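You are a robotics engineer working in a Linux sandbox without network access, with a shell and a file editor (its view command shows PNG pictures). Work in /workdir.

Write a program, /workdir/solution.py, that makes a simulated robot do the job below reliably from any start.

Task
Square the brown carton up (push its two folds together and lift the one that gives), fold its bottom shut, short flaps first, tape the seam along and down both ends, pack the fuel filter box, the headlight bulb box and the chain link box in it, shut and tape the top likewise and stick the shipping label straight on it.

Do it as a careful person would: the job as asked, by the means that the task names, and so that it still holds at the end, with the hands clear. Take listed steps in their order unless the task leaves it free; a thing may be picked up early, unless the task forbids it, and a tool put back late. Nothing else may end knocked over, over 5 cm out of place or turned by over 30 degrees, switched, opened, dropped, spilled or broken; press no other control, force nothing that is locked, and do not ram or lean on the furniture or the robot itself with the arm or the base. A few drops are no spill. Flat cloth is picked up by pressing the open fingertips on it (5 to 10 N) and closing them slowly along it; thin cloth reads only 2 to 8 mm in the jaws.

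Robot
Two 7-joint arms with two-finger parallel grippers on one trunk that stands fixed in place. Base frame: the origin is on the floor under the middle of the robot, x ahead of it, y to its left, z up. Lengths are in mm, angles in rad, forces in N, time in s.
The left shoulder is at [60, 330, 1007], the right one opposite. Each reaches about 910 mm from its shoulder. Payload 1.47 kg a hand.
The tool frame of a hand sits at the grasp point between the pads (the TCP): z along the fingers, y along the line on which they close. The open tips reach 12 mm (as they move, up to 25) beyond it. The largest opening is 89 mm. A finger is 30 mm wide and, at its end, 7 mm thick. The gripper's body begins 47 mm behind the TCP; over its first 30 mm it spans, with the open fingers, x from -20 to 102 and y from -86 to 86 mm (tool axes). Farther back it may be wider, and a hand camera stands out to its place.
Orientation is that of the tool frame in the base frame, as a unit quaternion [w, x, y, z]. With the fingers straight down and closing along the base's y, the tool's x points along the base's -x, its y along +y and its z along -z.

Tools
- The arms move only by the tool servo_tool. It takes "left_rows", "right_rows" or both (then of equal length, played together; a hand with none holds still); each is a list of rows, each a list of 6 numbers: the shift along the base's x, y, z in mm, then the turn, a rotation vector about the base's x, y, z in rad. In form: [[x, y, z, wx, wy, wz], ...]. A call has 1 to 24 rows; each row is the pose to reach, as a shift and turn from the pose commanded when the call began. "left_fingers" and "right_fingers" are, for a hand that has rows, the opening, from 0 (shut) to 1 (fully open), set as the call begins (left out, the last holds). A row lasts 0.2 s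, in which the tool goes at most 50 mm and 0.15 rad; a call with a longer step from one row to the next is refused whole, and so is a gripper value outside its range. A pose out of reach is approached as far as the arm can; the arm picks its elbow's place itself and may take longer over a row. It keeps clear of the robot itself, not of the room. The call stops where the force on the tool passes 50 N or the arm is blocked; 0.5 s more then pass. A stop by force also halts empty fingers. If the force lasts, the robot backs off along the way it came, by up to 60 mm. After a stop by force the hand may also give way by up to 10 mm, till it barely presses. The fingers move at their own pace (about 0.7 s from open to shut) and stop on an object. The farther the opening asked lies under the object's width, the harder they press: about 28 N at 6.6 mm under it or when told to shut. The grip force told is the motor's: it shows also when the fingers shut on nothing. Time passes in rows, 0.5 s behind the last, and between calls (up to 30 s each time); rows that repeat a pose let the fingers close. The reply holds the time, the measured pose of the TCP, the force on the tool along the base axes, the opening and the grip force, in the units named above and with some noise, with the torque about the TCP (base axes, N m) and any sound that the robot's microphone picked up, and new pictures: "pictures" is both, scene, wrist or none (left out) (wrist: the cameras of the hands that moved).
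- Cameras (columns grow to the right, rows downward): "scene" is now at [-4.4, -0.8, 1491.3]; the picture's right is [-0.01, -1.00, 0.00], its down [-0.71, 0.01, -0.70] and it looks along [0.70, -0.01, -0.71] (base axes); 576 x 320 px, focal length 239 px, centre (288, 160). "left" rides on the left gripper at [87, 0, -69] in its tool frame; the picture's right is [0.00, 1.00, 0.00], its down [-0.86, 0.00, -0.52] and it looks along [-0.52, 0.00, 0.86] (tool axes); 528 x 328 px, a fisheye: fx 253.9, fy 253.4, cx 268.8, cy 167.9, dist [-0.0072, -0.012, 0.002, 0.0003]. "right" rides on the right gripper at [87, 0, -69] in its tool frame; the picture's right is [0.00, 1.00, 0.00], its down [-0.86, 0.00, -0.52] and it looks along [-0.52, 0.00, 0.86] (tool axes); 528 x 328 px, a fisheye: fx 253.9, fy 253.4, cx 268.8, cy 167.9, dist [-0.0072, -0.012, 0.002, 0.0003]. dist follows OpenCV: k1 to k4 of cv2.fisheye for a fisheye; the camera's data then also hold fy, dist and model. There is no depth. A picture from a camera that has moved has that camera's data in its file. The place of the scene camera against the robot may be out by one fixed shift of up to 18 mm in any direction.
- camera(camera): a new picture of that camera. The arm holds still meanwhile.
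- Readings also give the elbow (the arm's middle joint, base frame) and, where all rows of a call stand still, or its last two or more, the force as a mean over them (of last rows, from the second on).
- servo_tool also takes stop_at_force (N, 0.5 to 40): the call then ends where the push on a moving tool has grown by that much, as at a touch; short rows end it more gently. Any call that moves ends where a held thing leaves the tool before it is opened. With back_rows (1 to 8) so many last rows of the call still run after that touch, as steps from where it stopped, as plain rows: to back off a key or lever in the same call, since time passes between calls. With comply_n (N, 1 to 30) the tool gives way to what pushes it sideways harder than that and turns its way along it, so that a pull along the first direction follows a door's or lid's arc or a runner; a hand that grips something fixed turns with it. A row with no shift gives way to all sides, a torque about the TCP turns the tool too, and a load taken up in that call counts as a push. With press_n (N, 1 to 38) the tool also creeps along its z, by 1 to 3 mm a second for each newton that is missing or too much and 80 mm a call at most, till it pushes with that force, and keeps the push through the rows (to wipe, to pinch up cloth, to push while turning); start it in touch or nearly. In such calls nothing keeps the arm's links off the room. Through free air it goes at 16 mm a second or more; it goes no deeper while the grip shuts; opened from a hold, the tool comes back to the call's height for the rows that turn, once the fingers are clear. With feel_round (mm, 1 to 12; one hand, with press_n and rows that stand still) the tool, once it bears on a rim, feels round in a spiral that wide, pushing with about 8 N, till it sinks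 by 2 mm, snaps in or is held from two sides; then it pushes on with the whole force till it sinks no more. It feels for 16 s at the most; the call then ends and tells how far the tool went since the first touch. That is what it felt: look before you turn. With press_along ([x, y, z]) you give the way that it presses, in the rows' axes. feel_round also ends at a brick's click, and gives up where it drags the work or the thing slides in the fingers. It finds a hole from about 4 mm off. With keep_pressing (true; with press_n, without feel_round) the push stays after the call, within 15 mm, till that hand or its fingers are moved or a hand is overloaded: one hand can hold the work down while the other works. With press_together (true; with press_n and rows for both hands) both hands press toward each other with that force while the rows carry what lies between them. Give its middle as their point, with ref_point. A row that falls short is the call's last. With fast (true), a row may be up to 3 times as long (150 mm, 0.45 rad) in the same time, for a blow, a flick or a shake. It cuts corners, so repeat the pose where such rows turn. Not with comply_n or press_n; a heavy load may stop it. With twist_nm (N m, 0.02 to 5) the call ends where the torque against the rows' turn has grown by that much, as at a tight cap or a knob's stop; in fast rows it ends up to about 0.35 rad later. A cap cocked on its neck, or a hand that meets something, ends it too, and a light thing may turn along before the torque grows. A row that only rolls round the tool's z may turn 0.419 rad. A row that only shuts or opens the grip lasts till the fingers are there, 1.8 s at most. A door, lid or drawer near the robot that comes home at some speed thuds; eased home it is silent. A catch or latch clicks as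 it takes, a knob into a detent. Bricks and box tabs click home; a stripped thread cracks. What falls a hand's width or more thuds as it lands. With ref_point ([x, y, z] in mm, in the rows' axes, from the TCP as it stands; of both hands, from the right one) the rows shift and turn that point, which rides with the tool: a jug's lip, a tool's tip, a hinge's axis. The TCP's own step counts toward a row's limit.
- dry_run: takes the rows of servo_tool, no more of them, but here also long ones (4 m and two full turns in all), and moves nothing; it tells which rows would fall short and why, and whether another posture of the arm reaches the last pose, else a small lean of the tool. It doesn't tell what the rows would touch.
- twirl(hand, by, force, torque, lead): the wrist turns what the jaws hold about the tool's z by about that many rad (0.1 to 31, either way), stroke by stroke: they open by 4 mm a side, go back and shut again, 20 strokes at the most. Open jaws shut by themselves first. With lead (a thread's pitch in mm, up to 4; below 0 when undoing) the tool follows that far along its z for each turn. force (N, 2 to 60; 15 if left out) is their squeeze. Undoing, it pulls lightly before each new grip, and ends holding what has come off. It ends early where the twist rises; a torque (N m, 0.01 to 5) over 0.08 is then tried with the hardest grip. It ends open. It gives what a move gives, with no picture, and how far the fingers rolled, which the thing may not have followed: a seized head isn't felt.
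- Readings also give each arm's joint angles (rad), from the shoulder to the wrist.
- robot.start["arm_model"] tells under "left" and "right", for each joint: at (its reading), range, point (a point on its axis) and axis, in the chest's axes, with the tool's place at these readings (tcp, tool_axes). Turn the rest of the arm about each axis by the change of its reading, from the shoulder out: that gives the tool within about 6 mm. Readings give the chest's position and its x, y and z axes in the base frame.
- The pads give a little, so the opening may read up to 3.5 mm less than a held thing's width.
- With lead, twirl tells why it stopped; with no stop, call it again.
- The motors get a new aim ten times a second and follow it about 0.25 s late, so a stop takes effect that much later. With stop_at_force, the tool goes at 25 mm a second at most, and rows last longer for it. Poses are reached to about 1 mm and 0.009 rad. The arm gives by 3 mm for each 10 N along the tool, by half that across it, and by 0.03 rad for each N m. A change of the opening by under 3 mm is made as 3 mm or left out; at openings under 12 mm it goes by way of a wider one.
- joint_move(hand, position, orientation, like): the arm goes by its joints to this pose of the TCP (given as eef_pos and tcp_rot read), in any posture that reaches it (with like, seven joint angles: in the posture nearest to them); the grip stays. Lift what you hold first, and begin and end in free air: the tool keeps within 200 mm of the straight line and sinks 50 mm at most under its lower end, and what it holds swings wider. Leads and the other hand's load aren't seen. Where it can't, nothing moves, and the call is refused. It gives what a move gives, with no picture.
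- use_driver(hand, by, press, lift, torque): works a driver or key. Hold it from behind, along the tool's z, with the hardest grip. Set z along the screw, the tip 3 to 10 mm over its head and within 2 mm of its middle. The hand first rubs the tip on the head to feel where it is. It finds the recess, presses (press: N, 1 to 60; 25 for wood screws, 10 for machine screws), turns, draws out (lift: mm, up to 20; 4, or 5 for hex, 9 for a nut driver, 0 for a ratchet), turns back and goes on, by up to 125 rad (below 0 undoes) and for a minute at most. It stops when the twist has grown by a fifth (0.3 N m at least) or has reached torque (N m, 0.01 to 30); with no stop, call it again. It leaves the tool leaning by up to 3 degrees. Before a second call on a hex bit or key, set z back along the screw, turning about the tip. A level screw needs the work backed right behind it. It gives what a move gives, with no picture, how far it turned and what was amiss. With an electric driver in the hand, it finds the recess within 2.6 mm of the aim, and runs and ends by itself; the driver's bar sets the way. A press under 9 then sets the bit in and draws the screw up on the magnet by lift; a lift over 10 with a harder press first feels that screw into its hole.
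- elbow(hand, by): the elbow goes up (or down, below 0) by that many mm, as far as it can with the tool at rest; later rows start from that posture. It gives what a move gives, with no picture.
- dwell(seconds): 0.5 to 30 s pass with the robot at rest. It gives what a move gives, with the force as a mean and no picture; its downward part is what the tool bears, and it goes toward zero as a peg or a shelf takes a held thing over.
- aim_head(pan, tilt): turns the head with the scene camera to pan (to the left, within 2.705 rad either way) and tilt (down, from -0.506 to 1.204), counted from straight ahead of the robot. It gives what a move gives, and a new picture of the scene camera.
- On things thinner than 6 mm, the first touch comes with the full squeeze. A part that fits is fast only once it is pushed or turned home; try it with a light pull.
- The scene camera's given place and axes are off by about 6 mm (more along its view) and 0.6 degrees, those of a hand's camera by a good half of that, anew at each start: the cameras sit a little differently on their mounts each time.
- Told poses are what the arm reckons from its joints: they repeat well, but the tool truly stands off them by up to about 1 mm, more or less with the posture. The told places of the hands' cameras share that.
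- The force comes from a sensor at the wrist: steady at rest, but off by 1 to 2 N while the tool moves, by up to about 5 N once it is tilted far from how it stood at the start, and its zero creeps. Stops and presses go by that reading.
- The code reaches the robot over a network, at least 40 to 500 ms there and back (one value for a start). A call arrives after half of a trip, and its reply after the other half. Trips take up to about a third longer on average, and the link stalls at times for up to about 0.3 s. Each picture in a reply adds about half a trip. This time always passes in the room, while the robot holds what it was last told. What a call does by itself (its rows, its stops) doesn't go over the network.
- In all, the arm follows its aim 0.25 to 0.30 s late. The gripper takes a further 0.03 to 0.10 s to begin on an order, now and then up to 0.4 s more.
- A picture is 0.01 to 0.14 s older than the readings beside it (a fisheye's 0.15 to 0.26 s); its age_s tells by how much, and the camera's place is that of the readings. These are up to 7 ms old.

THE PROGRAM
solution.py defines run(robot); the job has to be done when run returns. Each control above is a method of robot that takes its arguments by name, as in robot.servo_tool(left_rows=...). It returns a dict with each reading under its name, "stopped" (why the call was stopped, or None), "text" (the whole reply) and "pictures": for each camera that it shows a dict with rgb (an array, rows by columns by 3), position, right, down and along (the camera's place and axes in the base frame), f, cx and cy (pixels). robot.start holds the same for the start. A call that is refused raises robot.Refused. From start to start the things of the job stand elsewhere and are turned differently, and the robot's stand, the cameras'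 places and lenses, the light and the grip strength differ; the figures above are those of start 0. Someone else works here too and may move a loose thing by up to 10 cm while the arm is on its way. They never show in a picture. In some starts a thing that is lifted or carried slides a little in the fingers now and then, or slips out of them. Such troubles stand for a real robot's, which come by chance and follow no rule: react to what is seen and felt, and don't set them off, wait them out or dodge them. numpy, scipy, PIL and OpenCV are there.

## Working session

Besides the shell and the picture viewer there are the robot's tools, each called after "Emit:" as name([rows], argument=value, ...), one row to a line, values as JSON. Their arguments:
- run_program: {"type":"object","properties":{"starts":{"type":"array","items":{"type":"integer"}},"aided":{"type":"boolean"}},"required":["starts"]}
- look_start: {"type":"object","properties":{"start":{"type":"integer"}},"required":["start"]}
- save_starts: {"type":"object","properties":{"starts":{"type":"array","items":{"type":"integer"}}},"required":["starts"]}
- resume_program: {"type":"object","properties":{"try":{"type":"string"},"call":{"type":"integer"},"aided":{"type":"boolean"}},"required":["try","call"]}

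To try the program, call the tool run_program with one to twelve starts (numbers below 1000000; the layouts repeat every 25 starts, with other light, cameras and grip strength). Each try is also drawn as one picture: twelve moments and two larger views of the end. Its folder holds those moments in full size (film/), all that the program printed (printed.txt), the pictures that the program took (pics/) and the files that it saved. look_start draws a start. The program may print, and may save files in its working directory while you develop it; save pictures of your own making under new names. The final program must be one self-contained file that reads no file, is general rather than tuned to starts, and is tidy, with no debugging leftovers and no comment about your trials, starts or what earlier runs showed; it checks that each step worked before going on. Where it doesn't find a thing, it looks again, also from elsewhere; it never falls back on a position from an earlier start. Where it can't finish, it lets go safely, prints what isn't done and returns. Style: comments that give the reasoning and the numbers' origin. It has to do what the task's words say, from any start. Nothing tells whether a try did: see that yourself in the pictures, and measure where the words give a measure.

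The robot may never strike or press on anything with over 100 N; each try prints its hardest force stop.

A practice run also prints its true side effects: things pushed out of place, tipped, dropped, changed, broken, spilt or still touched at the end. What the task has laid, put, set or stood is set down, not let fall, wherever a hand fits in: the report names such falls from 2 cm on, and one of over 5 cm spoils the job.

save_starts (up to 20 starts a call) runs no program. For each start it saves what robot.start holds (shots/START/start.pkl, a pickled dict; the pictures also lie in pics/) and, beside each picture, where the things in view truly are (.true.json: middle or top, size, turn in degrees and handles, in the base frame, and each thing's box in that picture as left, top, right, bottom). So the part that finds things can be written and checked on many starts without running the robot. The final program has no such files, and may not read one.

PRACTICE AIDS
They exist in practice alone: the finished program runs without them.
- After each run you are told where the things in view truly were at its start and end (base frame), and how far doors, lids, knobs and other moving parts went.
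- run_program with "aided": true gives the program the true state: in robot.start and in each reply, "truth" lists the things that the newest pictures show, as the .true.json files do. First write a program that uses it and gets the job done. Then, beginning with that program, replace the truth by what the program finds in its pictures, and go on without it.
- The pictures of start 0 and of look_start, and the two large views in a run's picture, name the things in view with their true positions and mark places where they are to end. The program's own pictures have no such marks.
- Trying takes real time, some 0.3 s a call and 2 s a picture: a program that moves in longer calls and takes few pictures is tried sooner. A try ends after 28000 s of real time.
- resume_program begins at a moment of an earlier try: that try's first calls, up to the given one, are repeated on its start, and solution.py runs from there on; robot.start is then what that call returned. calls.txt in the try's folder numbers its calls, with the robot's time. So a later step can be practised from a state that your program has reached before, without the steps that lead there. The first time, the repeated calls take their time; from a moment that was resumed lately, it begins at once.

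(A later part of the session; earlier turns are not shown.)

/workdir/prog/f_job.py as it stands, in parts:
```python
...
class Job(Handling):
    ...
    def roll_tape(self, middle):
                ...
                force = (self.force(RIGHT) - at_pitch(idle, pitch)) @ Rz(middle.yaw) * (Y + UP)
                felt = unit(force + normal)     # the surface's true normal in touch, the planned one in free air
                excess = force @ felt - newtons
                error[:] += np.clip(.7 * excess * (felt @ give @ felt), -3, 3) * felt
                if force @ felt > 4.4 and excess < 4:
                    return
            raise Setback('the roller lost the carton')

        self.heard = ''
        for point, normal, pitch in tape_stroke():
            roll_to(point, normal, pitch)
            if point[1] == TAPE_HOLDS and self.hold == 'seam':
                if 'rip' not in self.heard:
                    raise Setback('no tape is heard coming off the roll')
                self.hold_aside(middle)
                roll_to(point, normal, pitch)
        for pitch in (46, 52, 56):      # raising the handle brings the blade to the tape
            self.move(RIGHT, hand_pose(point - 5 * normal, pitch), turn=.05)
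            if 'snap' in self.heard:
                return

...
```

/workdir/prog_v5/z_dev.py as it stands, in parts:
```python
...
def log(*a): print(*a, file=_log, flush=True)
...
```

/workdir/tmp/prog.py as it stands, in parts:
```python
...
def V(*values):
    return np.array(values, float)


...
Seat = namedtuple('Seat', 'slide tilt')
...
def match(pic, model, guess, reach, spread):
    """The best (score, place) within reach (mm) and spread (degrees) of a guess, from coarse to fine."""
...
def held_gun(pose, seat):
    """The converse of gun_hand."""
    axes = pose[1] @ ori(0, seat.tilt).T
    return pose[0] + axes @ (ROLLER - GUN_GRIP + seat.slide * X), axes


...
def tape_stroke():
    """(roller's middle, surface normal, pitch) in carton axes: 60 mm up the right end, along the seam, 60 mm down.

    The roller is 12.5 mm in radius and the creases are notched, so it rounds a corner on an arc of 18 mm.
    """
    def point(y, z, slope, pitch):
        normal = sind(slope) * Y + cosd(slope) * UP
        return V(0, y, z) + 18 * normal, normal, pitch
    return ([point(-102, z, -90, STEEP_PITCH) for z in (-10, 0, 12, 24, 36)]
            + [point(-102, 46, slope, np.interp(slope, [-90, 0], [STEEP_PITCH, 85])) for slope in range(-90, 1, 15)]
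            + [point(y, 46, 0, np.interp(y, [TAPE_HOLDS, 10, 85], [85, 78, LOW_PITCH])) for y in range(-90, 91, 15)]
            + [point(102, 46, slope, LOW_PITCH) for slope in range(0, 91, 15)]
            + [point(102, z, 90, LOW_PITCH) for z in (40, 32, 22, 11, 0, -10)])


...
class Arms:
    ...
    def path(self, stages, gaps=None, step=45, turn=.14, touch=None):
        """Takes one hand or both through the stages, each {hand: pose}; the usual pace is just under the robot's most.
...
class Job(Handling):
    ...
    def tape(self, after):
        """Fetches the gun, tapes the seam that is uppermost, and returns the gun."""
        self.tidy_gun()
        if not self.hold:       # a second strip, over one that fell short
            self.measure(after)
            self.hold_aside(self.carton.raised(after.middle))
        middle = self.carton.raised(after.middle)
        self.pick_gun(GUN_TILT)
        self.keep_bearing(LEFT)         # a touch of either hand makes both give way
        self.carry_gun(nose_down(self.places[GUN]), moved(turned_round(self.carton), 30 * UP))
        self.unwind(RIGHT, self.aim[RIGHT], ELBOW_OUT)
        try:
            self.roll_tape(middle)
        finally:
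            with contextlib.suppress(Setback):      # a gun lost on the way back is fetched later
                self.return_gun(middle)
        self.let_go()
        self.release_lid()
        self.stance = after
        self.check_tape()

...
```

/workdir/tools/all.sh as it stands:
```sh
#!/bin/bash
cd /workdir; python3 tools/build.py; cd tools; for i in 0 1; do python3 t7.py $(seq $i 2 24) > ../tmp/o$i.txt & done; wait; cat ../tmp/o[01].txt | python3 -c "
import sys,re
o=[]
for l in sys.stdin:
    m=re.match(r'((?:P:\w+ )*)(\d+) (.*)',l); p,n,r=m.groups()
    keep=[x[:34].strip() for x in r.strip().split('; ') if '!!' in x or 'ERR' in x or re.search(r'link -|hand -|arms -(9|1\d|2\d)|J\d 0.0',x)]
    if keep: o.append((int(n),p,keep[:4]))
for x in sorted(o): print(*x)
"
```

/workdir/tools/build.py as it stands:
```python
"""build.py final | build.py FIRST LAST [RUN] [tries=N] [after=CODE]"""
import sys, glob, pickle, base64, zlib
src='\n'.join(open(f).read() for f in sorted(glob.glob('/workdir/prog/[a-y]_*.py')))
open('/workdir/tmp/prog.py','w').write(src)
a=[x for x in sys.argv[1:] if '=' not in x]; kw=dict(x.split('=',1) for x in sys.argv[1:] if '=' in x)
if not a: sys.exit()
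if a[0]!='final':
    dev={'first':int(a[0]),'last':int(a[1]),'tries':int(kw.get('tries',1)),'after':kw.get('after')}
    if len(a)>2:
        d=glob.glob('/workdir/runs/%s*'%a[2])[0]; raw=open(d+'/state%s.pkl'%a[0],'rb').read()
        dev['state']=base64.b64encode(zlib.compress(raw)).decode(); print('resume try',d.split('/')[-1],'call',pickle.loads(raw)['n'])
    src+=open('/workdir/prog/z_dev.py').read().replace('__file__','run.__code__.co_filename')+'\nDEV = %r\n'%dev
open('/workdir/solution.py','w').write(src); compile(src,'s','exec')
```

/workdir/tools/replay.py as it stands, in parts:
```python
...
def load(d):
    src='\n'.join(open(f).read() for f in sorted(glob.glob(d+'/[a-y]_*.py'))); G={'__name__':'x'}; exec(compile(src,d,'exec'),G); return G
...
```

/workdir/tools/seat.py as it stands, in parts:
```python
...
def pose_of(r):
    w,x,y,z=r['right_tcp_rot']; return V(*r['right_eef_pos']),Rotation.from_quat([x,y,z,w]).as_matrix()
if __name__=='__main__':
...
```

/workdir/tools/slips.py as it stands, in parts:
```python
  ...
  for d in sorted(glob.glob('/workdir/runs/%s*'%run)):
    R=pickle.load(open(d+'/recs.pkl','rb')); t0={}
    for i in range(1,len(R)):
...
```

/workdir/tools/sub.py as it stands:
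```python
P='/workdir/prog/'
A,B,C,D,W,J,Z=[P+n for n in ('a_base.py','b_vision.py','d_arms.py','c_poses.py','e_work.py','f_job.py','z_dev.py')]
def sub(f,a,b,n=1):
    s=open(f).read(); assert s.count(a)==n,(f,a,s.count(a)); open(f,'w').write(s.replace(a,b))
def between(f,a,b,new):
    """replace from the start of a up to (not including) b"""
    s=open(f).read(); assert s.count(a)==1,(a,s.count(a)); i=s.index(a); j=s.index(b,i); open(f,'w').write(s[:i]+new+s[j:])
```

```bash
cd /workdir; r=runs/059_start101; n=$(grep -n "snap" $r/log.txt | head -1 | cut -d: -f1); sed -n "$((n-24)),$((n+1))p" $r/log.txt | cut -c1-170; n=$(grep -n "snap" $r/log.txt | tail -1 | cut -d: -f1); sed -n "$((n-18)),$((n+1))p" $r/log.txt | cut -c1-170;
```

```text
 187 roll_to:1489   l[F -1,1,15] R[502,56,1134|F -0.1,0.4,-2.9|g22]   
 188 roll_to:1489   l[F -1,1,15] R[502,56,1134|F 0.4,1.3,-2.4|g22]   
 189 roll_to:1489   l[F -1,1,14] R[502,57,1134|F 0.0,2.7,-0.8|g22]   
 190 roll_to:1489   l[F -1,2,15] R[503,58,1133|F -0.4,2.3,-0.5|g22]   
 191 roll_to:1489   l[F -1,1,15] R[502,58,1132|F -0.1,2.0,0.3|g22]   
 192 roll_to:1489   l[F -1,1,15] R[502,59,1131|F 0.0,2.5,2.2|g22]   
 193 roll_to:1489   l[F -1,1,15] R[503,61,1125|F -0.8,2.5,-3.8|g22]  heard rip 
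 194 roll_to:1489   l[F -1,1,15] R[502,60,1128|F 0.0,3.7,-3.2|g22]   
 195 roll_to:1489   l[F -1,1,14] R[502,59,1126|F 0.3,4.2,-3.5|g22]   
 196 roll_to:1489   l[F -1,1,14] R[502,58,1123|F 0.0,4.7,-3.5|g22]   
 197 roll_to:1489   l[F -1,0,15] R[502,58,1118|F 0.0,4.7,-3.4|g22]   
 198 roll_to:1489   l[F -1,0,14] R[502,58,1113|F 0.0,5.1,-3.1|g22]   
 199 roll_to:1489   l[F -1,0,14] R[502,58,1105|F -0.2,4.8,-3.4|g22]  heard rip 
 200 roll_to:1489   l[F -1,0,14] R[502,57,1095|F 0.1,4.6,-3.1|g22] bbf90 fbf90 lbf90 lw88 rbf90 C 428,-188,924 y-90 t90  
 201 roll_to:1489   l[F -1,0,14] R[502,57,1084|F -0.1,4.8,-3.5|g22]  heard rip 
 202 roll_to:1489   l[F -1,0,14] R[502,58,1073|F 0.1,4.7,-3.2|g22]   
 203 roll_to:1489   l[F -1,0,14] R[502,57,1063|F 0.0,4.7,-3.2|g22]   
 204 roll_tape:1507   l[F -1,-0,14] R[501,42,1074|F -0.2,5.8,-2.1|g22]   
 205 roll_tape:1507   l[F -1,-3,14] R[501,27,1088|F -0.4,9.3,-0.2|g22] bbf90 fbf90 lbf90 lw88 rbf90 C 427,-190,924 y-90 t90  
 206 roll_tape:1507   l[F -1,-4,14] R[500,16,1096|F 0.2,12.1,3.5|g22]   
 207 carry_gun:1459   l[F -1,-3,14] R[502,26,1120|F 0.4,-0.5,-3.7|g22]   
. 208 carry_gun:1460 wait  l[F -1,-3,14]   
. 209 carry_gun:1460 pict  l[F -1,-3,14] R[502,26,1120|F 0.3,-0.3,-3.9|g22] bbf90 fbf90 lbf90 lw88 C 427,-190,924 y-90 t90  
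# seat Seat(slide=1, tilt=45) 0.3s
 210 carry_gun:1459   l[F -1,-3,14] R[499,-404,1228|F -0.2,0.3,-3.7|g22]  heard snap 
. 211 carry_gun:1460 wait  l[F -1,-3,14]   
 467 roll_to:1489   l[F -4,3,16] R[503,55,1061|F -0.9,2.8,-1.6|g22]   
 468 roll_to:1489   l[F -4,3,16] R[503,55,1061|F -0.6,4.1,-0.7|g22]   
 469 roll_to:1489   l[F -4,2,16] R[503,56,1061|F -0.3,2.9,-1.1|g22]   
 470 roll_to:1489   l[F -3,2,15] R[503,56,1061|F -0.6,3.4,0.5|g22]   
 471 roll_to:1489   l[F -3,2,16] R[503,56,1060|F -0.6,3.0,-0.2|g22]   
 472 roll_to:1489   l[F -3,2,16] R[503,58,1059|F -0.6,2.7,2.1|g22]   
 473 roll_to:1489   l[F -4,2,16] R[502,59,1053|F -0.6,3.2,-4.1|g22]  heard rip 
 474 roll_to:1489   l[F -4,2,15] R[502,57,1054|F -0.4,4.3,-3.0|g22]   
 475 roll_to:1489   l[F -3,2,15] R[502,57,1050|F -0.1,4.1,-3.7|g22]   
 476 roll_to:1489   l[F -3,2,16] R[502,56,1050|F -0.4,4.8,-3.3|g22]   
 477 roll_to:1489   l[F -3,1,15] R[502,56,1045|F -0.4,4.8,-3.5|g22] bbf90 btf90 ftf90 lbf90 ltf90 lw88 rtf90 C 585,-189,850 y-90 t90  
 478 roll_to:1489   l[F -3,1,15] R[502,55,1040|F -0.6,5.1,-3.4|g22]  heard rip 
 479 roll_to:1489   l[F -2,0,15] R[502,56,1031|F -0.5,4.8,-3.6|g22]   
 480 roll_to:1489   l[F -2,1,15] R[502,55,1022|F -0.3,4.3,-3.8|g22]   
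 481 roll_to:1489   l[F -2,1,15] R[502,55,1011|F 0.0,4.9,-3.3|g22]  heard rip 
 482 roll_to:1489   l[F -2,1,15] R[502,55,1000|F -0.6,5.0,-4.0|g22]  heard snap, rip 
 483 roll_to:1489   l[F -2,1,15] R[502,55,990|F -0.4,5.7,-3.2|g22]   
 484 roll_tape:1507   l[F -2,1,15] R[502,40,1001|F -1.1,6.0,-1.4|g22]   
 485 carry_gun:1459   l[F -2,1,15] R[504,27,1045|F -0.1,-0.5,-4.1|g22]  heard snap 
. 486 carry_gun:1460 wait  l[F -2,1,15] r[F -0,-0,-4]   
```

```bash
cd /workdir; python3 tools/build.py; cd tools; cat > rips.py <<'E'
import sys,glob,pickle,re
sys.path[:0]=['/workdir/tmp']
from prog import *
for d in sorted(sum([glob.glob('/workdir/runs/%s*'%a) for a in sys.argv[1:]],[])):
    recs=pickle.load(open(d+'/recs.pkl','rb')); seats={}; n=0
    for l in open(d+'/log.txt'):
        m=re.match(r'\.? (\d+) ',l)
        if m: n=int(m.group(1))
        m=re.match(r'# seat Seat\(slide=(-?\d+), tilt=(\d+)',l)
        if m: seats[n]=Seat(int(m.group(1)),int(m.group(2)))
    seat=None; out=[]; 
    for n,c,r,T in recs:
        seat=seats.get(n,seat)
        if c[0].startswith(('roll_to','roll_tape')):
            w,x,y,z=r['right_tcp_rot']; p=held_gun((V(*r['right_eef_pos']),Rotation.from_quat([x,y,z,w]).as_matrix()),seat)[0]
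            if not out: mid=924 if p[2]>880 else 851.5
            h=r['text']; z=p[2]-mid
            out.append(('%.0f%s%s'%(z,'r'*len(re.findall(r'\brip\b',h)),'S' if 'snap' in h else '') if z<45 else ''))
        elif c[1].startswith('return_gun') or c[2:3] and c[2].startswith('return_gun'):
            if out: print(d[-12:],re.sub(' {2,}',' | ',' '.join(out)))
            out=[]
E
python3 rips.py 059
```

```text
059_start100 -11 -11 -11 -12 -12 -12 -3 9r 21r 33r 43 | 44 41 37 33 27r 18 9r -3 -13 -23 -22 -22 -20
059_start100 -10 -11 -12 -12r -12 -3 8rrS 21 33r 43 | 43r 43 43 40 36 30 21r 12 -0r -11rS -21 -21
059_start101 -10 -11 -11 -12 -12 -3 10r 10 21 33r 43 | 44r | 44 40 36 31 23r 12 1r -10 -20 -20 -18 -17
059_start101 -10 -11 -11 -12 -13r -13 -3r 9rS 21 32r 43 | 44 40 39 35 30r 21 11 1r -11rS -21 -20
059_start102 -11 -11 -12 -12 -13 -4 8r 20 32r 42 | 44 41 41 39 35 32 29r 22 14 4r -7 -18 -28 -28 -26 -24
059_start102 -10 -10 -9 -9 -10r -10 -0rS 12r 24 36r | 44 43 42r 41 39 35 30 25r 17 7r -4rS -15r -26 -25
059_start103 -11 -12 -14 -13 -14 -14 -5 -5 -5 6r 18r 30r 40 45 | 43r 42 39 37 33 27r 18 8r -2 -14 -23 -22 -21 -19
059_start103 -10 -10 -11 -12 -11r -13 -4 -4 9rS 21 32r 43 | 45r 42 41 39 35 31 25r 17 9r
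059_start103 -10 -11 -11 -9r -10 -10 -1rS 11r 23 35r | 43 42r 40 40 40 37 34 31 27r 21 13 3r -8rS -20r -29 -28
059_start105 -11 -11 -11 -12 -12 -13 -4 8r 20r 32r 42 | 44 44 43r 39 35 29r 21 11 -0r -11 -21 -21 -19 -17
059_start105 -10 -10 -10 -10 -10r -10 -10 -11 -2rS 11r 23 34r | 40 40r 36 29 21r 11 1r -10rS -20r -21
059_start109 -10 -10 -10 -11 -12 -12 -3 9r 21 33r 43 | 43r 44 43 40 35 30r 22 12 11 1r -10 -20 -20 -19 -17
059_start109 -11 -11 -11 -11r -2rS 9r 21 33r 43 | 44 42r 41 39 37 34 29 24r 15 5r -6rS -17r -26 -26
059_start113 -10 -10 -11 -12 -12 -12 -3 9r 21 32r 44 | 44 42 42 42 39 36 33 29r 23 15 5r -7 -18 -27 -26 -24 -22
059_start113 -10 -10 -12 -12 -12r -13 -3rS 8r 21 33r 44 | 43 42 40r 39 39 38 37 35 32 29 25r 19 10 1r -11rS -21r -32r -30
059_start114 -10 -10 -11 -11 -11 -12 -3 9r 22r 33r 43 | 44 43 40 37 32 27r 19 9r -2 -13 -23 -23 -22 -20
059_start114 -10 -11 -12r -12 -12 -3r 9rS 21 32r 43 | 45r 44 40 39 37 32 26r 18 9r -3rS -14r -23 -23
059_start117 -11 -12 -13 -14 -15 -15 -6 5r 18r 30r 39 45 | 43 42r 39 35 35 31 25r 17 7r -3 -14 -24 -24 -23 -22
059_start117 -10 -10 -12 -12 -12r -12 -2rS 9r 21 34r | 44r 42 38 34 28 19r 10 -1r -12rS -23 -23 -23
059_start119 -10 -10 -11 -10 -11 -10 -1 11r 23r 35 | 43 43 37 37 37 32 32 33 35 35 35
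059_start119 -10 -10 -10 -10 -10 -1r -0 11r 23 35r | 43 42 42 42 40 39 36 33 28r 23 14 5r -6 -17 -28 -27 -25 -23
059_start119 -10 -11 -11 -12 -12r -12 -3rS 9r 21 33r 44 | 44 42 40 39r 38 37 37 35 32 28r 25 18 10 1r -10rS -11 -22r -32r -32
059_start121 -10 -10 -11 -11 -2 10r 22 34r 44 | 43 43 40 36 32 26r 18 7r -3 -14 -24 -23 -22 -20
059_start121 -10 -10 -10 -10 -11r -11 -2rS 11r 22 34r | 42 42 37 34 27r 20 9 -1rrS -12r -22 -23
```

```bash
cd /workdir/tools; python3 - <<'E'
from sub import *
sub(D,"for z in (40, 32, 22, 11, 0, -10)])","for z in (40, 32, 22, 12, 4)])")
sub(D,"60 mm up the right end, along the seam, 60 mm down.","up the right end, along the seam and down the left.")
sub(J,"""        for pitch in (46, 52, 56):      # raising""","""        self.heard = ''
        for pitch in (46, 50, 54):      # raising""")
E
cd ..; python3 tools/build.py 4 4 059_start101
```

```text
resume try 059_start101 call 122
```

Emit:
resume_program(try="059_start101", call=122, aided=true)

```text
start 101: the program ran to its end; ended at 458 s after 119 calls; force stops 0; side effects: none; picture: runs/063_start101/film.png
truly, at the start (base frame, mm): fuel filter box middle [482.0, 37.0, 822.0], turned -139.0 degrees; brown carton inside top [558.0, -157.0, 878.0], turned -115.0 degrees; headlight bulb box middle [470.0, 201.0, 820.0], turned -16.0 degrees; chain link box middle [681.0, 206.0, 814.0], turned -151.0 degrees; shipping label middle [655.0, 67.0, 875.0], turned -78.0 degrees; brown carton back bottom flap middle [454.0, -274.0, 811.0], turned to 0.0 degrees (shut 90.0, open 0.0); brown carton right bottom flap middle [445.0, -303.0, 804.0], turned to -0.0 degrees (shut 90.0, open 0.0); brown carton front bottom flap middle [517.0, -138.0, 802.0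], turned to 0.0 degrees (shut 90.0, open 0.0); brown carton left bottom flap middle [534.0, -112.0, 808.0], turned to 0.0 degrees (shut 90.0, open 0.0); brown carton back wall middle [533.0, -310.0, 811.0], turned to 178.0 degrees (shut 90.0, open 0.0); brown carton left wall middle [608.0, -147.0, 808.0], turned to 2.0 degrees (shut 90.0, open 0.0); label stand middle [673.0, 71.0, 837.0], turned -78.0 degrees
truly, at the end (base frame, mm): brown carton middle [428.0, -188.0, 924.0], turned -90.0 degrees; fuel filter box middle [482.0, 37.0, 822.0], turned -139.0 degrees; brown carton inside top [505.0, -188.0, 966.0], turned -90.0 degrees; headlight bulb box middle [470.0, 201.0, 820.0], turned -16.0 degrees; chain link box middle [681.0, 206.0, 814.0], turned -151.0 degrees; shipping label middle [655.0, 67.0, 875.0], turned -78.0 degrees; brown carton right wall middle [505.0, -296.0, 924.0], turned to 88.5 degrees (shut 90.0, open 0.0); brown carton right bottom flap middle [505.0, -258.0, 968.0], turned to 89.8 degrees (shut 90.0, open 0.0); brown carton left wall middle [505.0, -83.0, 924.0], turned to 88.5 degrees (shut 90.0, open 0.0); brown carton left bottom flap middle [504.0, -121.0, 968.0], turned to 89.8 degrees (shut 90.0, open 0.0); brown carton right top flap middle [505.0, -296.0, 842.0], turned to -0.0 degrees (shut 90.0, open 0.0); brown carton front bottom flap middle [466.0, -188.0, 972.0], turned to 90.1 degrees (shut 90.0, open 0.0); brown carton back bottom flap middle [543.0, -191.0, 972.0], turned to 89.8 degrees (shut 90.0, open 0.0); brown carton left top flap middle [505.0, -83.0, 842.0], turned to 0.0 degrees (shut 90.0, open 0.0); label stand middle [673.0, 71.0, 837.0], turned -78.0 degrees; red tape gun middle [638.0, -560.0, 829.0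], turned 11.0 degrees
truly, parts that move: brown carton back bottom flap turns from 90 (shut) to 0 (open) degrees: 0 at the start, 0 to 90.3 on the way, 89.8 at the end; brown carton right bottom flap turns from 90 (shut) to 0 (open) degrees: -0 at the start, -0 to 90.7 on the way, 89.8 at the end; brown carton front bottom flap turns from 90 (shut) to 0 (open) degrees: 0 at the start, 0 to 90.3 on the way, 90.1 at the end; brown carton left bottom flap turns from 90 (shut) to 0 (open) degrees: 0 at the start, 0 to 90 on the way, 89.8 at the end; brown carton back wall turns from 90 (shut) to 0 (open) degrees: 178 at the start, 45 to 178 on the way, 91.5 at the end; brown carton left wall turns from 90 (shut) to 0 (open) degrees: 2 at the start, 2 to 135 on the way, 88.5 at the end; brown carton back top flap turns from 90 (shut) to 0 (open) degrees: 0 at the start, -0.6 to 2.5 on the way, 1.2 at the end; brown carton front top flap turns from 90 (shut) to 0 (open) degrees: 0 at the start, -0.6 to 9.1 on the way, 0.1 at the end
```

```bash
cd /workdir; python3 tools/rips.py 063; grep -v '^\.' runs/063_start101/log.txt | grep -A16 -B3 -m1 roll_tape | cut -c1-150
```

```text
063_start101 -10 -11 -11 -11 -11 -3 10r 22 34r 44 | 45r 44 40 34 25r 26 16 6r -2 -4S
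 201 roll_to:1496   l[F -1,-0,14] R[501,58,1098|F 0.0,5.2,-3.2|g22]   
 202 roll_to:1496   l[F -1,-1,14] R[501,58,1088|F 0.1,4.9,-3.3|g22]  heard rip 
 203 roll_to:1496   l[F -1,-1,14] R[501,58,1080|F 0.1,4.8,-3.3|g22]   
 204 roll_tape:1515   l[F -2,-0,14] R[502,42,1090|F -0.1,4.4,-4.2|g22] bbf90 fbf90 lbf90 lw88 rbf90 C 428,-187,924 y-90 t90 heard snap 
 205 carry_gun:1466   l[F -1,-1,14] R[503,32,1136|F -0.1,0.0,-3.9|g22]   
# seat Seat(slide=1, tilt=45) 0.4s
 208 carry_gun:1466   l[F -2,0,14] R[499,-404,1227|F -0.1,-0.7,-3.7|g22]   
# seat Seat(slide=1, tilt=45) 0.5s
 211 carry_gun:1466   l[F -2,-0,14] R[500,-404,1073|F -0.2,-0.6,-3.8|g22]   
# seat Seat(slide=2, tilt=46) 0.3s
 214 carry_gun:1466   l[F -1,-0,14] R[536,-596,978|F -0.4,-0.1,-4.0|g22]   
 215 carry_gun:1466   l[F -1,-1,14] R[630,-577,976|F 0.1,-0.1,-4.1|g22]   
# seat Seat(slide=1, tilt=46) 0.3s
 218 put_back:1076   l[F -2,-0,14] R[583,-587,847|F -0.2,0.1,-3.6|g22]   
 220 lower:1062   l[F -1,-0,14] R[582,-588,842|F -0.4,0.2,-3.6|g22]   
 221 lower:1063   R[583,-587,834|F -0.4,0.5,-2.4|g22]   touch
 222 release:1068 grip  R[583,-587,834|F -0.3,-0.4,0.3|g57]   
 223 put_back:1079   R[582,-586,913|F 0.0,-0.4,0.4|g57] bbf90 fbf90 lbf90 lw88 rbf90 C 428,-188,924 y-90 t90  
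 227 release_lid:1436   L[402,-133,1038|F -0.5,-0.6,0.2|g0] !short 9 q 0.3,-0.1,0.6,2.2,0.1,0.4,-0.0   
 # match with its top taped z176 0.68 504.6,-187.9 -0.4 moved 0.0,1.5
```

```bash
cd /workdir; cp -r prog prog_v6; cd tools; python3 lint.py; ./all.sh; cd ..; python3 tools/build.py 0 15 tries=6
```

```text
unused ['run', '_']
undefined ['why'] []
long [] 1660 lines
8 P:fuel  ['10:close_in:30 lhand -0.28']
```

Emit:
run_program(starts=[113,119,121,129,135,136,137,140,141,143,147,148], aided=true)

```text
start 113: the program ran to its end; ended at 1161 s after 569 calls; force stops 0; side effects: none; picture: runs/064_start113/film.png
truly, at the start (base frame, mm): brown carton middle [550.0, -185.0, 802.0], turned -90.0 degrees; fuel filter box middle [493.0, 77.0, 822.0], turned -108.0 degrees; brown carton inside top [508.0, -185.0, 878.0], turned -90.0 degrees; headlight bulb box middle [435.0, 227.0, 820.0], turned 59.0 degrees; chain link box middle [531.0, 204.0, 814.0], turned 98.0 degrees; shipping label middle [622.0, 40.0, 875.0], turned -90.0 degrees; brown carton front bottom flap middle [464.0, -185.0, 802.0], turned to 0.0 degrees (shut 90.0, open 0.0); brown carton left bottom flap middle [468.0, -155.0, 808.0], turned to 0.0 degrees (shut 90.0, open 0.0); brown carton back bottom flap middle [464.0, -335.0, 811.0], turned to 0.0 degrees (shut 90.0, open 0.0); brown carton left wall middle [550.0, -155.0, 808.0], turned to 2.0 degrees (shut 90.0, open 0.0); brown carton back wall middle [550.0, -335.0, 811.0], turned to 178.0 degrees (shut 90.0, open 0.0); brown carton left top flap middle [632.0, -155.0, 808.0], turned to 0.0 degrees (shut 90.0, open 0.0); brown carton front top flap middle [636.0, -185.0, 802.0], turned to 0.0 degrees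 (shut 90.0, open 0.0); brown carton back top flap middle [636.0, -335.0, 811.0], turned to 0.0 degrees (shut 90.0, open 0.0); label stand middle [640.0, 40.0, 837.0], turned -90.0 degrees; red tape gun middle [559.0, -576.0, 829.0], turned 10.0 degrees
truly, at the end (base frame, mm): brown carton middle [585.0, -181.0, 850.0], turned -91.0 degrees; shipping label middle [541.0, -181.0, 900.0], turned -180.0 degrees; label stand middle [640.0, 40.0, 837.0], turned -90.0 degrees; brown carton left top flap middle [510.0, -111.0, 894.0], turned to 89.7 degrees (shut 90.0, open 0.0); brown carton left wall middle [510.0, -73.0, 850.0], turned to 89.6 degrees (shut 90.0, open 0.0); red tape gun middle [561.0, -577.0, 829.0], turned 10.0 degrees; brown carton front top flap middle [547.0, -180.0, 898.0], turned to 90.0 degrees (shut 90.0, open 0.0); brown carton back top flap middle [470.0, -180.0, 898.0], turned to 89.9 degrees (shut 90.0, open 0.0); brown carton left bottom flap middle [510.0, -111.0, 805.0], turned to 89.7 degrees (shut 90.0, open 0.0); brown carton back wall middle [431.0, -179.0, 850.0], turned to 90.4 degrees (shut 90.0, open 0.0); brown carton right wall middle [506.0, -287.0, 850.0], turned to 89.6 degrees (shut 90.0, open 0.0); brown carton right top flap middle [507.0, -249.0, 894.0], turned to 89.7 degrees (shut 90.0, open 0.0)
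truly, parts that move: brown carton front bottom flap turns from 90 (shut) to 0 (open) degrees: 0 at the start, 0 to 90.3 on the way, 90 at the end; brown carton left bottom flap turns from 90 (shut) to 0 (open) degrees: 0 at the start, 0 to 90 on the way, 89.7 at the end; brown carton back bottom flap turns from 90 (shut) to 0 (open) degrees: 0 at the start, 0 to 90.3 on the way, 90 at the end; brown carton left wall turns from 90 (shut) to 0 (open) degrees: 2 at the start, 2 to 135 on the way, 89.6 at the end; brown carton back wall turns from 90 (shut) to 0 (open) degrees: 178 at the start, 45 to 178 on the way, 90.4 at the end; brown carton left top flap turns from 90 (shut) to 0 (open) degrees: 0 at the start, 0 to 90 on the way, 89.7 at the end; brown carton front top flap turns from 90 (shut) to 0 (open) degrees: 0 at the start, -1.2 to 90.3 on the way, 90 at the end; brown carton back top flap turns from 90 (shut) to 0 (open) degrees: 0 at the start, -1.2 to 90.3 on the way, 89.9 at the end

start 119: the program ran to its end; ended at 1100 s after 603 calls; force stops 0; side effects: none; picture: runs/064_start119/film.png
truly, at the start (base frame, mm): fuel filter box middle [417.0, 31.0, 822.0], turned 71.0 degrees; brown carton inside top [573.0, -183.0, 879.0], turned 178.0 degrees; headlight bulb box middle [509.0, 210.0, 820.0], turned -88.0 degrees; chain link box middle [528.0, 103.0, 814.0], turned 6.0 degrees; shipping label middle [536.0, -18.0, 875.0], turned -96.0 degrees; brown carton back wall middle [422.0, -220.0, 811.0], turned to 178.0 degrees (shut 90.0, open 0.0); brown carton back top flap middle [419.0, -307.0, 811.0], turned to 0.0 degrees (shut 90.0, open 0.0); label stand middle [553.0, -20.0, 837.0], turned -96.0 degrees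; brown carton back bottom flap middle [424.0, -134.0, 811.0], turned to 0.0 degrees (shut 90.0, open 0.0); brown carton right bottom flap middle [394.0, -137.0, 804.0], turned to -0.0 degrees (shut 90.0, open 0.0); brown carton front top flap middle [569.0, -311.0, 802.0], turned to -0.0 degrees (shut 90.0, open 0.0); brown carton left wall middle [601.0, -226.0, 808.0], turned to 2.0 degrees (shut 90.0, open 0.0); brown carton left top flap middle [599.0, -308.0, 808.0], turned to 0.0 degrees (shut 90.0, open 0.0); brown carton front bottom flap middle [574.0, -139.0, 802.0], turned to -0.0 degrees (shut 90.0, open 0.0); brown carton left bottom flap middle [604.0, -143.0, 808.0], turned to 0.0 degrees (shut 90.0, open 0.0)
truly, at the end (base frame, mm): brown carton middle [524.0, -231.0, 850.0], turned -91.0 degrees; shipping label middle [478.0, -230.0, 900.0], turned 179.0 degrees; label stand middle [553.0, -20.0, 837.0], turned -96.0 degrees; red tape gun middle [570.0, -654.0, 829.0], turned 3.0 degrees; brown carton left wall middle [449.0, -123.0, 850.0], turned to 89.0 degrees (shut 90.0, open 0.0); brown carton left top flap middle [449.0, -161.0, 894.0], turned to 89.7 degrees (shut 90.0, open 0.0); brown carton front top flap middle [485.0, -230.0, 898.0], turned to 90.0 degrees (shut 90.0, open 0.0); brown carton left bottom flap middle [449.0, -161.0, 805.0], turned to 89.7 degrees (shut 90.0, open 0.0); brown carton right wall middle [444.0, -337.0, 850.0], turned to 89.0 degrees (shut 90.0, open 0.0); brown carton back top flap middle [408.0, -230.0, 898.0], turned to 90.0 degrees (shut 90.0, open 0.0); brown carton right top flap middle [445.0, -299.0, 894.0], turned to 89.7 degrees (shut 90.0, open 0.0); brown carton back wall middle [370.0, -230.0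, 850.0], turned to 91.0 degrees (shut 90.0, open 0.0)
truly, parts that move: brown carton back wall turns from 90 (shut) to 0 (open) degrees: 178 at the start, 45 to 178 on the way, 91 at the end; brown carton back top flap turns from 90 (shut) to 0 (open) degrees: 0 at the start, -1.2 to 90.3 on the way, 90 at the end; brown carton back bottom flap turns from 90 (shut) to 0 (open) degrees: 0 at the start, 0 to 90.3 on the way, 90 at the end; brown carton right bottom flap turns from 90 (shut) to 0 (open) degrees: -0 at the start, -0 to 91.6 on the way, 89.7 at the end; brown carton front top flap turns from 90 (shut) to 0 (open) degrees: -0 at the start, -1.3 to 90.3 on the way, 90 at the end; brown carton left wall turns from 90 (shut) to 0 (open) degrees: 2 at the start, 2 to 135 on the way, 89 at the end; brown carton left top flap turns from 90 (shut) to 0 (open) degrees: 0 at the start, 0 to 90 on the way, 89.7 at the end; brown carton front bottom flap turns from 90 (shut) to 0 (open) degrees: -0 at the start, -0 to 90.3 on the way, 90 at the end

start 121: the program ran to its end; ended at 1290 s after 681 calls; force stops 0; side effects: none; picture: runs/064_start121/film.png
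truly, at the start (base frame, mm): brown carton middle [461.0, -138.0, 802.0], turned -84.0 degrees; fuel filter box middle [438.0, 27.0, 822.0], turned 20.0 degrees; brown carton inside top [419.0, -142.0, 879.0], turned -84.0 degrees; headlight bulb box middle [419.0, 112.0, 820.0], turned -9.0 degrees; chain link box middle [503.0, 295.0, 814.0], turned 114.0 degrees; shipping label middle [571.0, 60.0, 875.0], turned -55.0 degrees; brown carton back bottom flap middle [391.0, -296.0, 811.0], turned to 0.0 degrees (shut 90.0, open 0.0); brown carton front bottom flap middle [375.0, -147.0, 802.0], turned to -0.0 degrees (shut 90.0, open 0.0); brown carton back wall middle [476.0, -287.0, 811.0], turned to 178.0 degrees (shut 90.0, open 0.0); brown carton left bottom flap middle [376.0, -116.0, 808.0], turned to 0.0 degrees (shut 90.0, open 0.0); brown carton left wall middle [458.0, -108.0, 808.0], turned to 2.0 degrees (shut 90.0, open 0.0); brown carton back top flap middle [562.0, -278.0, 811.0], turned to 0.0 degrees (shut 90.0, open 0.0); brown carton front top flap middle [547.0, -129.0, 802.0], turned to -0.0 degrees (shut 90.0, open 0.0); brown carton left top flap middle [540.0, -100.0, 808.0], turned to 0.0 degrees (shut 90.0, open 0.0); label stand middle [586.0, 71.0, 837.0], turned -55.0 degrees; red tape gun middle [551.0, -481.0, 829.0], turned 27.0 degrees
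truly, at the end (base frame, mm): brown carton middle [578.0, -220.0, 850.0], turned -91.0 degrees; shipping label middle [536.0, -219.0, 900.0], turned 178.0 degrees; label stand middle [586.0, 71.0, 837.0], turned -55.0 degrees; red tape gun middle [554.0, -478.0, 829.0], turned 27.0 degrees; brown carton right top flap middle [500.0, -289.0, 894.0], turned to 89.7 degrees (shut 90.0, open 0.0); brown carton right wall middle [500.0, -327.0, 850.0], turned to 88.8 degrees (shut 90.0, open 0.0); brown carton left wall middle [503.0, -113.0, 850.0], turned to 88.8 degrees (shut 90.0, open 0.0); brown carton left top flap middle [503.0, -151.0, 894.0], turned to 89.7 degrees (shut 90.0, open 0.0); brown carton back top flap middle [463.0, -221.0, 898.0], turned to 89.8 degrees (shut 90.0, open 0.0); brown carton front top flap middle [540.0, -219.0, 898.0], turned to 89.9 degrees (shut 90.0, open 0.0); brown carton back wall middle [425.0, -220.0, 850.0], turned to 91.2 degrees (shut 90.0, open 0.0)
truly, parts that move: brown carton back bottom flap turns from 90 (shut) to 0 (open) degrees: 0 at the start, 0 to 90.3 on the way, 90 at the end; brown carton front bottom flap turns from 90 (shut) to 0 (open) degrees: -0 at the start, -0 to 90.3 on the way, 90 at the end; brown carton back wall turns from 90 (shut) to 0 (open) degrees: 178 at the start, 45 to 178 on the way, 91.2 at the end; brown carton left bottom flap turns from 90 (shut) to 0 (open) degrees: 0 at the start, 0 to 90 on the way, 89.7 at the end; brown carton left wall turns from 90 (shut) to 0 (open) degrees: 2 at the start, 2 to 135 on the way, 88.8 at the end; brown carton back top flap turns from 90 (shut) to 0 (open) degrees: 0 at the start, -0.7 to 90.3 on the way, 89.8 at the end; brown carton front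 top flap turns from 90 (shut) to 0 (open) degrees: -0 at the start, -1.2 to 90.3 on the way, 89.9 at the end; brown carton left top flap turns from 90 (shut) to 0 (open) degrees: 0 at the start, 0 to 90 on the way, 89.7 at the end
SETBACK square the carton up the left hand has lost its load
SETBACK pack the fuel filter box the left hand has lost its load

start 129: the program ran to its end; ended at 1072 s after 605 calls; force stops 0; side effects: none; picture: runs/064_start129/film.png
truly, at the start (base frame, mm): fuel filter box middle [557.0, 306.0, 822.0], turned -136.0 degrees; brown carton inside top [548.0, -104.0, 878.0], turned -117.0 degrees; headlight bulb box middle [463.0, 43.0, 820.0], turned -10.0 degrees; chain link box middle [549.0, 84.0, 814.0], turned 83.0 degrees; shipping label middle [646.0, 83.0, 875.0], turned -71.0 degrees; brown carton back bottom flap middle [440.0, -217.0, 811.0], turned to 0.0 degrees (shut 90.0, open 0.0); brown carton right bottom flap middle [430.0, -246.0, 804.0], turned to -0.0 degrees (shut 90.0, open 0.0); brown carton back wall middle [517.0, -257.0, 811.0], turned to 178.0 degrees (shut 90.0, open 0.0); brown carton front bottom flap middle [509.0, -84.0, 802.0], turned to 0.0 degrees (shut 90.0, open 0.0); brown carton left bottom flap middle [526.0, -59.0, 808.0], turned to 0.0 degrees (shut 90.0, open 0.0); brown carton left wall middle [600.0, -97.0, 808.0], turned to 2.0 degrees (shut 90.0, open 0.0); brown carton back top flap middle [594.0, -296.0, 811.0], turned to 0.0 degrees (shut 90.0, open 0.0); label stand middle [663.0, 89.0, 837.0], turned -71.0 degrees; brown carton front top flap middle [663.0, -163.0, 802.0], turned to 0.0 degrees (shut 90.0, open 0.0); brown carton left top flap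 middle [673.0, -134.0, 808.0], turned to 0.0 degrees (shut 90.0, open 0.0)
truly, at the end (base frame, mm): brown carton middle [586.0, -180.0, 850.0], turned -91.0 degrees; brown carton inside top [509.0, -179.0, 808.0], turned -91.0 degrees; shipping label middle [542.0, -181.0, 900.0], turned 179.0 degrees; label stand middle [663.0, 89.0, 837.0], turned -71.0 degrees; brown carton left top flap middle [511.0, -112.0, 894.0], turned to 89.7 degrees (shut 90.0, open 0.0); brown carton left wall middle [510.0, -74.0, 850.0], turned to 88.6 degrees (shut 90.0, open 0.0); red tape gun middle [581.0, -481.0, 829.0], turned 5.0 degrees; brown carton right top flap middle [507.0, -249.0, 894.0], turned to 89.7 degrees (shut 90.0, open 0.0); brown carton right wall middle [507.0, -287.0, 850.0], turned to 88.6 degrees (shut 90.0, open 0.0); brown carton front top flap middle [548.0, -179.0, 898.0], turned to 90.0 degrees (shut 90.0, open 0.0); brown carton left bottom flap middle [511.0, -112.0, 805.0], turned to 89.7 degrees (shut 90.0, open 0.0); brown carton back top flap middle [470.0, -182.0, 898.0], turned to 89.9 degrees (shut 90.0, open 0.0); brown carton back wall middle [432.0, -181.0, 850.0], turned to 91.4 degrees (shut 90.0, open 0.0)
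truly, parts that move: brown carton back bottom flap turns from 90 (shut) to 0 (open) degrees: 0 at the start, 0 to 90.3 on the way, 90 at the end; brown carton right bottom flap turns from 90 (shut) to 0 (open) degrees: -0 at the start, -0 to 90 on the way, 89.7 at the end; brown carton back wall turns from 90 (shut) to 0 (open) degrees: 178 at the start, 45 to 178 on the way, 91.4 at the end; brown carton front bottom flap turns from 90 (shut) to 0 (open) degrees: 0 at the start, 0 to 90.3 on the way, 90 at the end; brown carton left bottom flap turns from 90 (shut) to 0 (open) degrees: 0 at the start, 0 to 90 on the way, 89.7 at the end; brown carton left wall turns from 90 (shut) to 0 (open) degrees: 2 at the start, 2 to 135 on the way, 88.6 at the end; brown carton back top flap turns from 90 (shut) to 0 (open) degrees: 0 at the start, -0.6 to 90.3 on the way, 89.9 at the end; brown carton front top flap turns from 90 (shut) to 0 (open) degrees: 0 at the start, -1.9 to 90.3 on the way, 90 at the end

start 135: the program ran to its end; ended at 1122 s after 635 calls; force stops 0; side effects: none; picture: runs/064_start135/film.png
truly, at the start (base frame, mm): fuel filter box middle [639.0, 143.0, 822.0], turned 117.0 degrees; brown carton inside top [499.0, -289.0, 878.0], turned -102.0 degrees; headlight bulb box middle [484.0, -97.0, 820.0], turned 54.0 degrees; chain link box middle [575.0, -62.0, 814.0], turned 76.0 degrees; shipping label middle [668.0, -39.0, 875.0], turned -87.0 degrees; brown carton front bottom flap middle [456.0, -280.0, 802.0], turned to 0.0 degrees (shut 90.0, open 0.0); brown carton back bottom flap middle [425.0, -426.0, 811.0], turned to 0.0 degrees (shut 90.0, open 0.0); brown carton left bottom flap middle [466.0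, -251.0, 808.0], turned to 0.0 degrees (shut 90.0, open 0.0); brown carton back wall middle [510.0, -444.0, 811.0], turned to 178.0 degrees (shut 90.0, open 0.0); brown carton left wall middle [547.0, -268.0, 808.0], turned to 2.0 degrees (shut 90.0, open 0.0); brown carton left top flap middle [627.0, -285.0, 808.0], turned to 0.0 degrees (shut 90.0, open 0.0); brown carton front top flap middle [625.0, -315.0, 802.0], turned to 0.0 degrees (shut 90.0, open 0.0); brown carton back top flap middle [594.0, -462.0, 811.0], turned to 0.0 degrees (shut 90.0, open 0.0); label stand middle [686.0, -38.0, 837.0], turned -87.0 degrees
truly, at the end (base frame, mm): brown carton middle [586.0, -251.0, 850.0], turned -91.0 degrees; shipping label middle [541.0, -253.0, 900.0], turned 179.0 degrees; red tape gun middle [625.0, -675.0, 829.0], turned -2.0 degrees; label stand middle [686.0, -38.0, 837.0], turned -87.0 degrees; brown carton left wall middle [511.0, -144.0, 850.0], turned to 89.3 degrees (shut 90.0, open 0.0); brown carton left top flap middle [511.0, -182.0, 894.0], turned to 89.7 degrees (shut 90.0, open 0.0); brown carton right wall middle [507.0, -358.0, 850.0], turned to 89.3 degrees (shut 90.0, open 0.0); brown carton left bottom flap middle [511.0, -182.0, 805.0], turned to 89.7 degrees (shut 90.0, open 0.0); brown carton right top flap middle [507.0, -319.0, 894.0], turned to 89.7 degrees (shut 90.0, open 0.0); brown carton front top flap middle [548.0, -251.0, 898.0], turned to 90.0 degrees (shut 90.0, open 0.0); brown carton back top flap middle [471.0, -251.0, 898.0], turned to 89.9 degrees (shut 90.0, open 0.0); brown carton back wall middle [432.0, -250.0, 850.0], turned to 90.7 degrees (shut 90.0, open 0.0)
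truly, parts that move: brown carton front bottom flap turns from 90 (shut) to 0 (open) degrees: 0 at the start, 0 to 90.3 on the way, 90 at the end; brown carton back bottom flap turns from 90 (shut) to 0 (open) degrees: 0 at the start, 0 to 90.3 on the way, 90 at the end; brown carton left bottom flap turns from 90 (shut) to 0 (open) degrees: 0 at the start, 0 to 90 on the way, 89.7 at the end; brown carton back wall turns from 90 (shut) to 0 (open) degrees: 178 at the start, 45 to 178 on the way, 90.7 at the end; brown carton left wall turns from 90 (shut) to 0 (open) degrees: 2 at the start, 2 to 135 on the way, 89.3 at the end; brown carton left top flap turns from 90 (shut) to 0 (open) degrees: 0 at the start, 0 to 90 on the way, 89.7 at the end; brown carton front top flap turns from 90 (shut) to 0 (open) degrees: 0 at the start, -1.3 to 90.3 on the way, 90 at the end; brown carton back top flap turns from 90 (shut) to 0 (open) degrees: 0 at the start, -1.2 to 90.3 on the way, 89.9 at the end
SETBACK pack the chain link box the left hand has lost its load

start 136: the program ran to its end; ended at 1395 s after 681 calls; force stops 0; side effects: none; picture: runs/064_start136/film.png
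truly, at the start (base frame, mm): fuel filter box middle [581.0, 46.0, 822.0], turned 95.0 degrees; brown carton inside top [608.0, -235.0, 878.0], turned -90.0 degrees; headlight bulb box middle [574.0, 199.0, 820.0], turned -102.0 degrees; chain link box middle [697.0, 135.0, 814.0], turned -109.0 degrees; shipping label middle [722.0, -10.0, 875.0], turned -90.0 degrees; brown carton left bottom flap middle [568.0, -205.0, 808.0], turned to 0.0 degrees (shut 90.0, open 0.0); brown carton front bottom flap middle [564.0, -235.0, 802.0], turned to 0.0 degrees (shut 90.0, open 0.0); brown carton back bottom flap middle [564.0, -385.0, 811.0], turned to 0.0 degrees (shut 90.0, open 0.0); brown carton left wall middle [650.0, -205.0, 808.0], turned to 2.0 degrees (shut 90.0, open 0.0); brown carton back wall middle [650.0, -385.0, 811.0], turned to 178.0 degrees (shut 90.0, open 0.0); brown carton left top flap middle [732.0, -205.0, 808.0], turned to 0.0 degrees (shut 90.0, open 0.0); brown carton front top flap middle [736.0, -235.0, 802.0], turned to 0.0 degrees (shut 90.0, open 0.0)
truly, at the end (base frame, mm): brown carton middle [627.0, -209.0, 850.0], turned -90.0 degrees; shipping label middle [584.0, -206.0, 900.0], turned -180.0 degrees; red tape gun middle [685.0, -506.0, 849.0], turned -175.0 degrees; brown carton right top flap middle [550.0, -278.0, 894.0], turned to 89.7 degrees (shut 90.0, open 0.0); brown carton right wall middle [550.0, -316.0, 850.0], turned to 89.6 degrees (shut 90.0, open 0.0); brown carton back top flap middle [511.0, -209.0, 898.0], turned to 89.9 degrees (shut 90.0, open 0.0); brown carton front top flap middle [589.0, -209.0, 898.0], turned to 89.9 degrees (shut 90.0, open 0.0)
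truly, parts that move: brown carton left bottom flap turns from 90 (shut) to 0 (open) degrees: 0 at the start, 0 to 90 on the way, 89.7 at the end; brown carton front bottom flap turns from 90 (shut) to 0 (open) degrees: 0 at the start, 0 to 90.3 on the way, 90 at the end; brown carton back bottom flap turns from 90 (shut) to 0 (open) degrees: 0 at the start, 0 to 90.3 on the way, 90 at the end; brown carton left wall turns from 90 (shut) to 0 (open) degrees: 2 at the start, 2 to 135 on the way, 89.6 at the end; brown carton back wall turns from 90 (shut) to 0 (open) degrees: 178 at the start, 45 to 178 on the way, 90.4 at the end; brown carton left top flap turns from 90 (shut) to 0 (open) degrees: 0 at the start, 0 to 90 on the way, 89.7 at the end; brown carton front top flap turns from 90 (shut) to 0 (open) degrees: 0 at the start, -1.3 to 90.3 on the way, 89.9 at the end; brown carton back top flap turns from 90 (shut) to 0 (open) degrees: 0 at the start, -1.3 to 90.3 on the way, 89.9 at the end
SETBACK leave the tape gun in its place the tape gun is nowhere to be seen
SETBACK leave the tape gun in its place the tape gun is nowhere to be seen
SETBACK leave the tape gun in its place the tape gun is nowhere to be seen
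SETBACK leave the tape gun in its place the tape gun is nowhere to be seen
SETBACK leave the tape gun in its place the tape gun is nowhere to be seen
SETBACK leave the tape gun in its place the tape gun is nowhere to be seen

start 137: the program ran to its end; ended at 1194 s after 717 calls; force stops 0; side effects: none; picture: runs/064_start137/film.png
truly, at the start (base frame, mm): brown carton middle [569.0, -268.0, 802.0], turned -80.0 degrees; fuel filter box middle [548.0, -57.0, 822.0], turned 26.0 degrees; brown carton inside top [528.0, -275.0, 878.0], turned -80.0 degrees; headlight bulb box middle [676.0, 88.0, 820.0], turned 35.0 degrees; chain link box middle [480.0, 210.0, 814.0], turned 16.0 degrees; shipping label middle [669.0, -40.0, 875.0], turned -98.0 degrees; brown carton left bottom flap middle [483.0, -252.0, 808.0], turned to 0.0 degrees (shut 90.0, open 0.0); brown carton front bottom flap middle [484.0, -283.0, 802.0], turned to 0.0 degrees (shut 90.0, open 0.0); brown carton back bottom flap middle [510.0, -430.0, 811.0], turned to 0.0 degrees (shut 90.0, open 0.0); brown carton left wall middle [564.0, -238.0, 808.0], turned to 2.0 degrees (shut 90.0, open 0.0); label stand middle [687.0, -43.0, 837.0], turned -98.0 degrees; brown carton back wall middle [595.0, -415.0, 811.0], turned to 178.0 degrees (shut 90.0, open 0.0); brown carton left top flap middle [645.0, -224.0, 808.0], turned to 0.0 degrees (shut 90.0, open 0.0)
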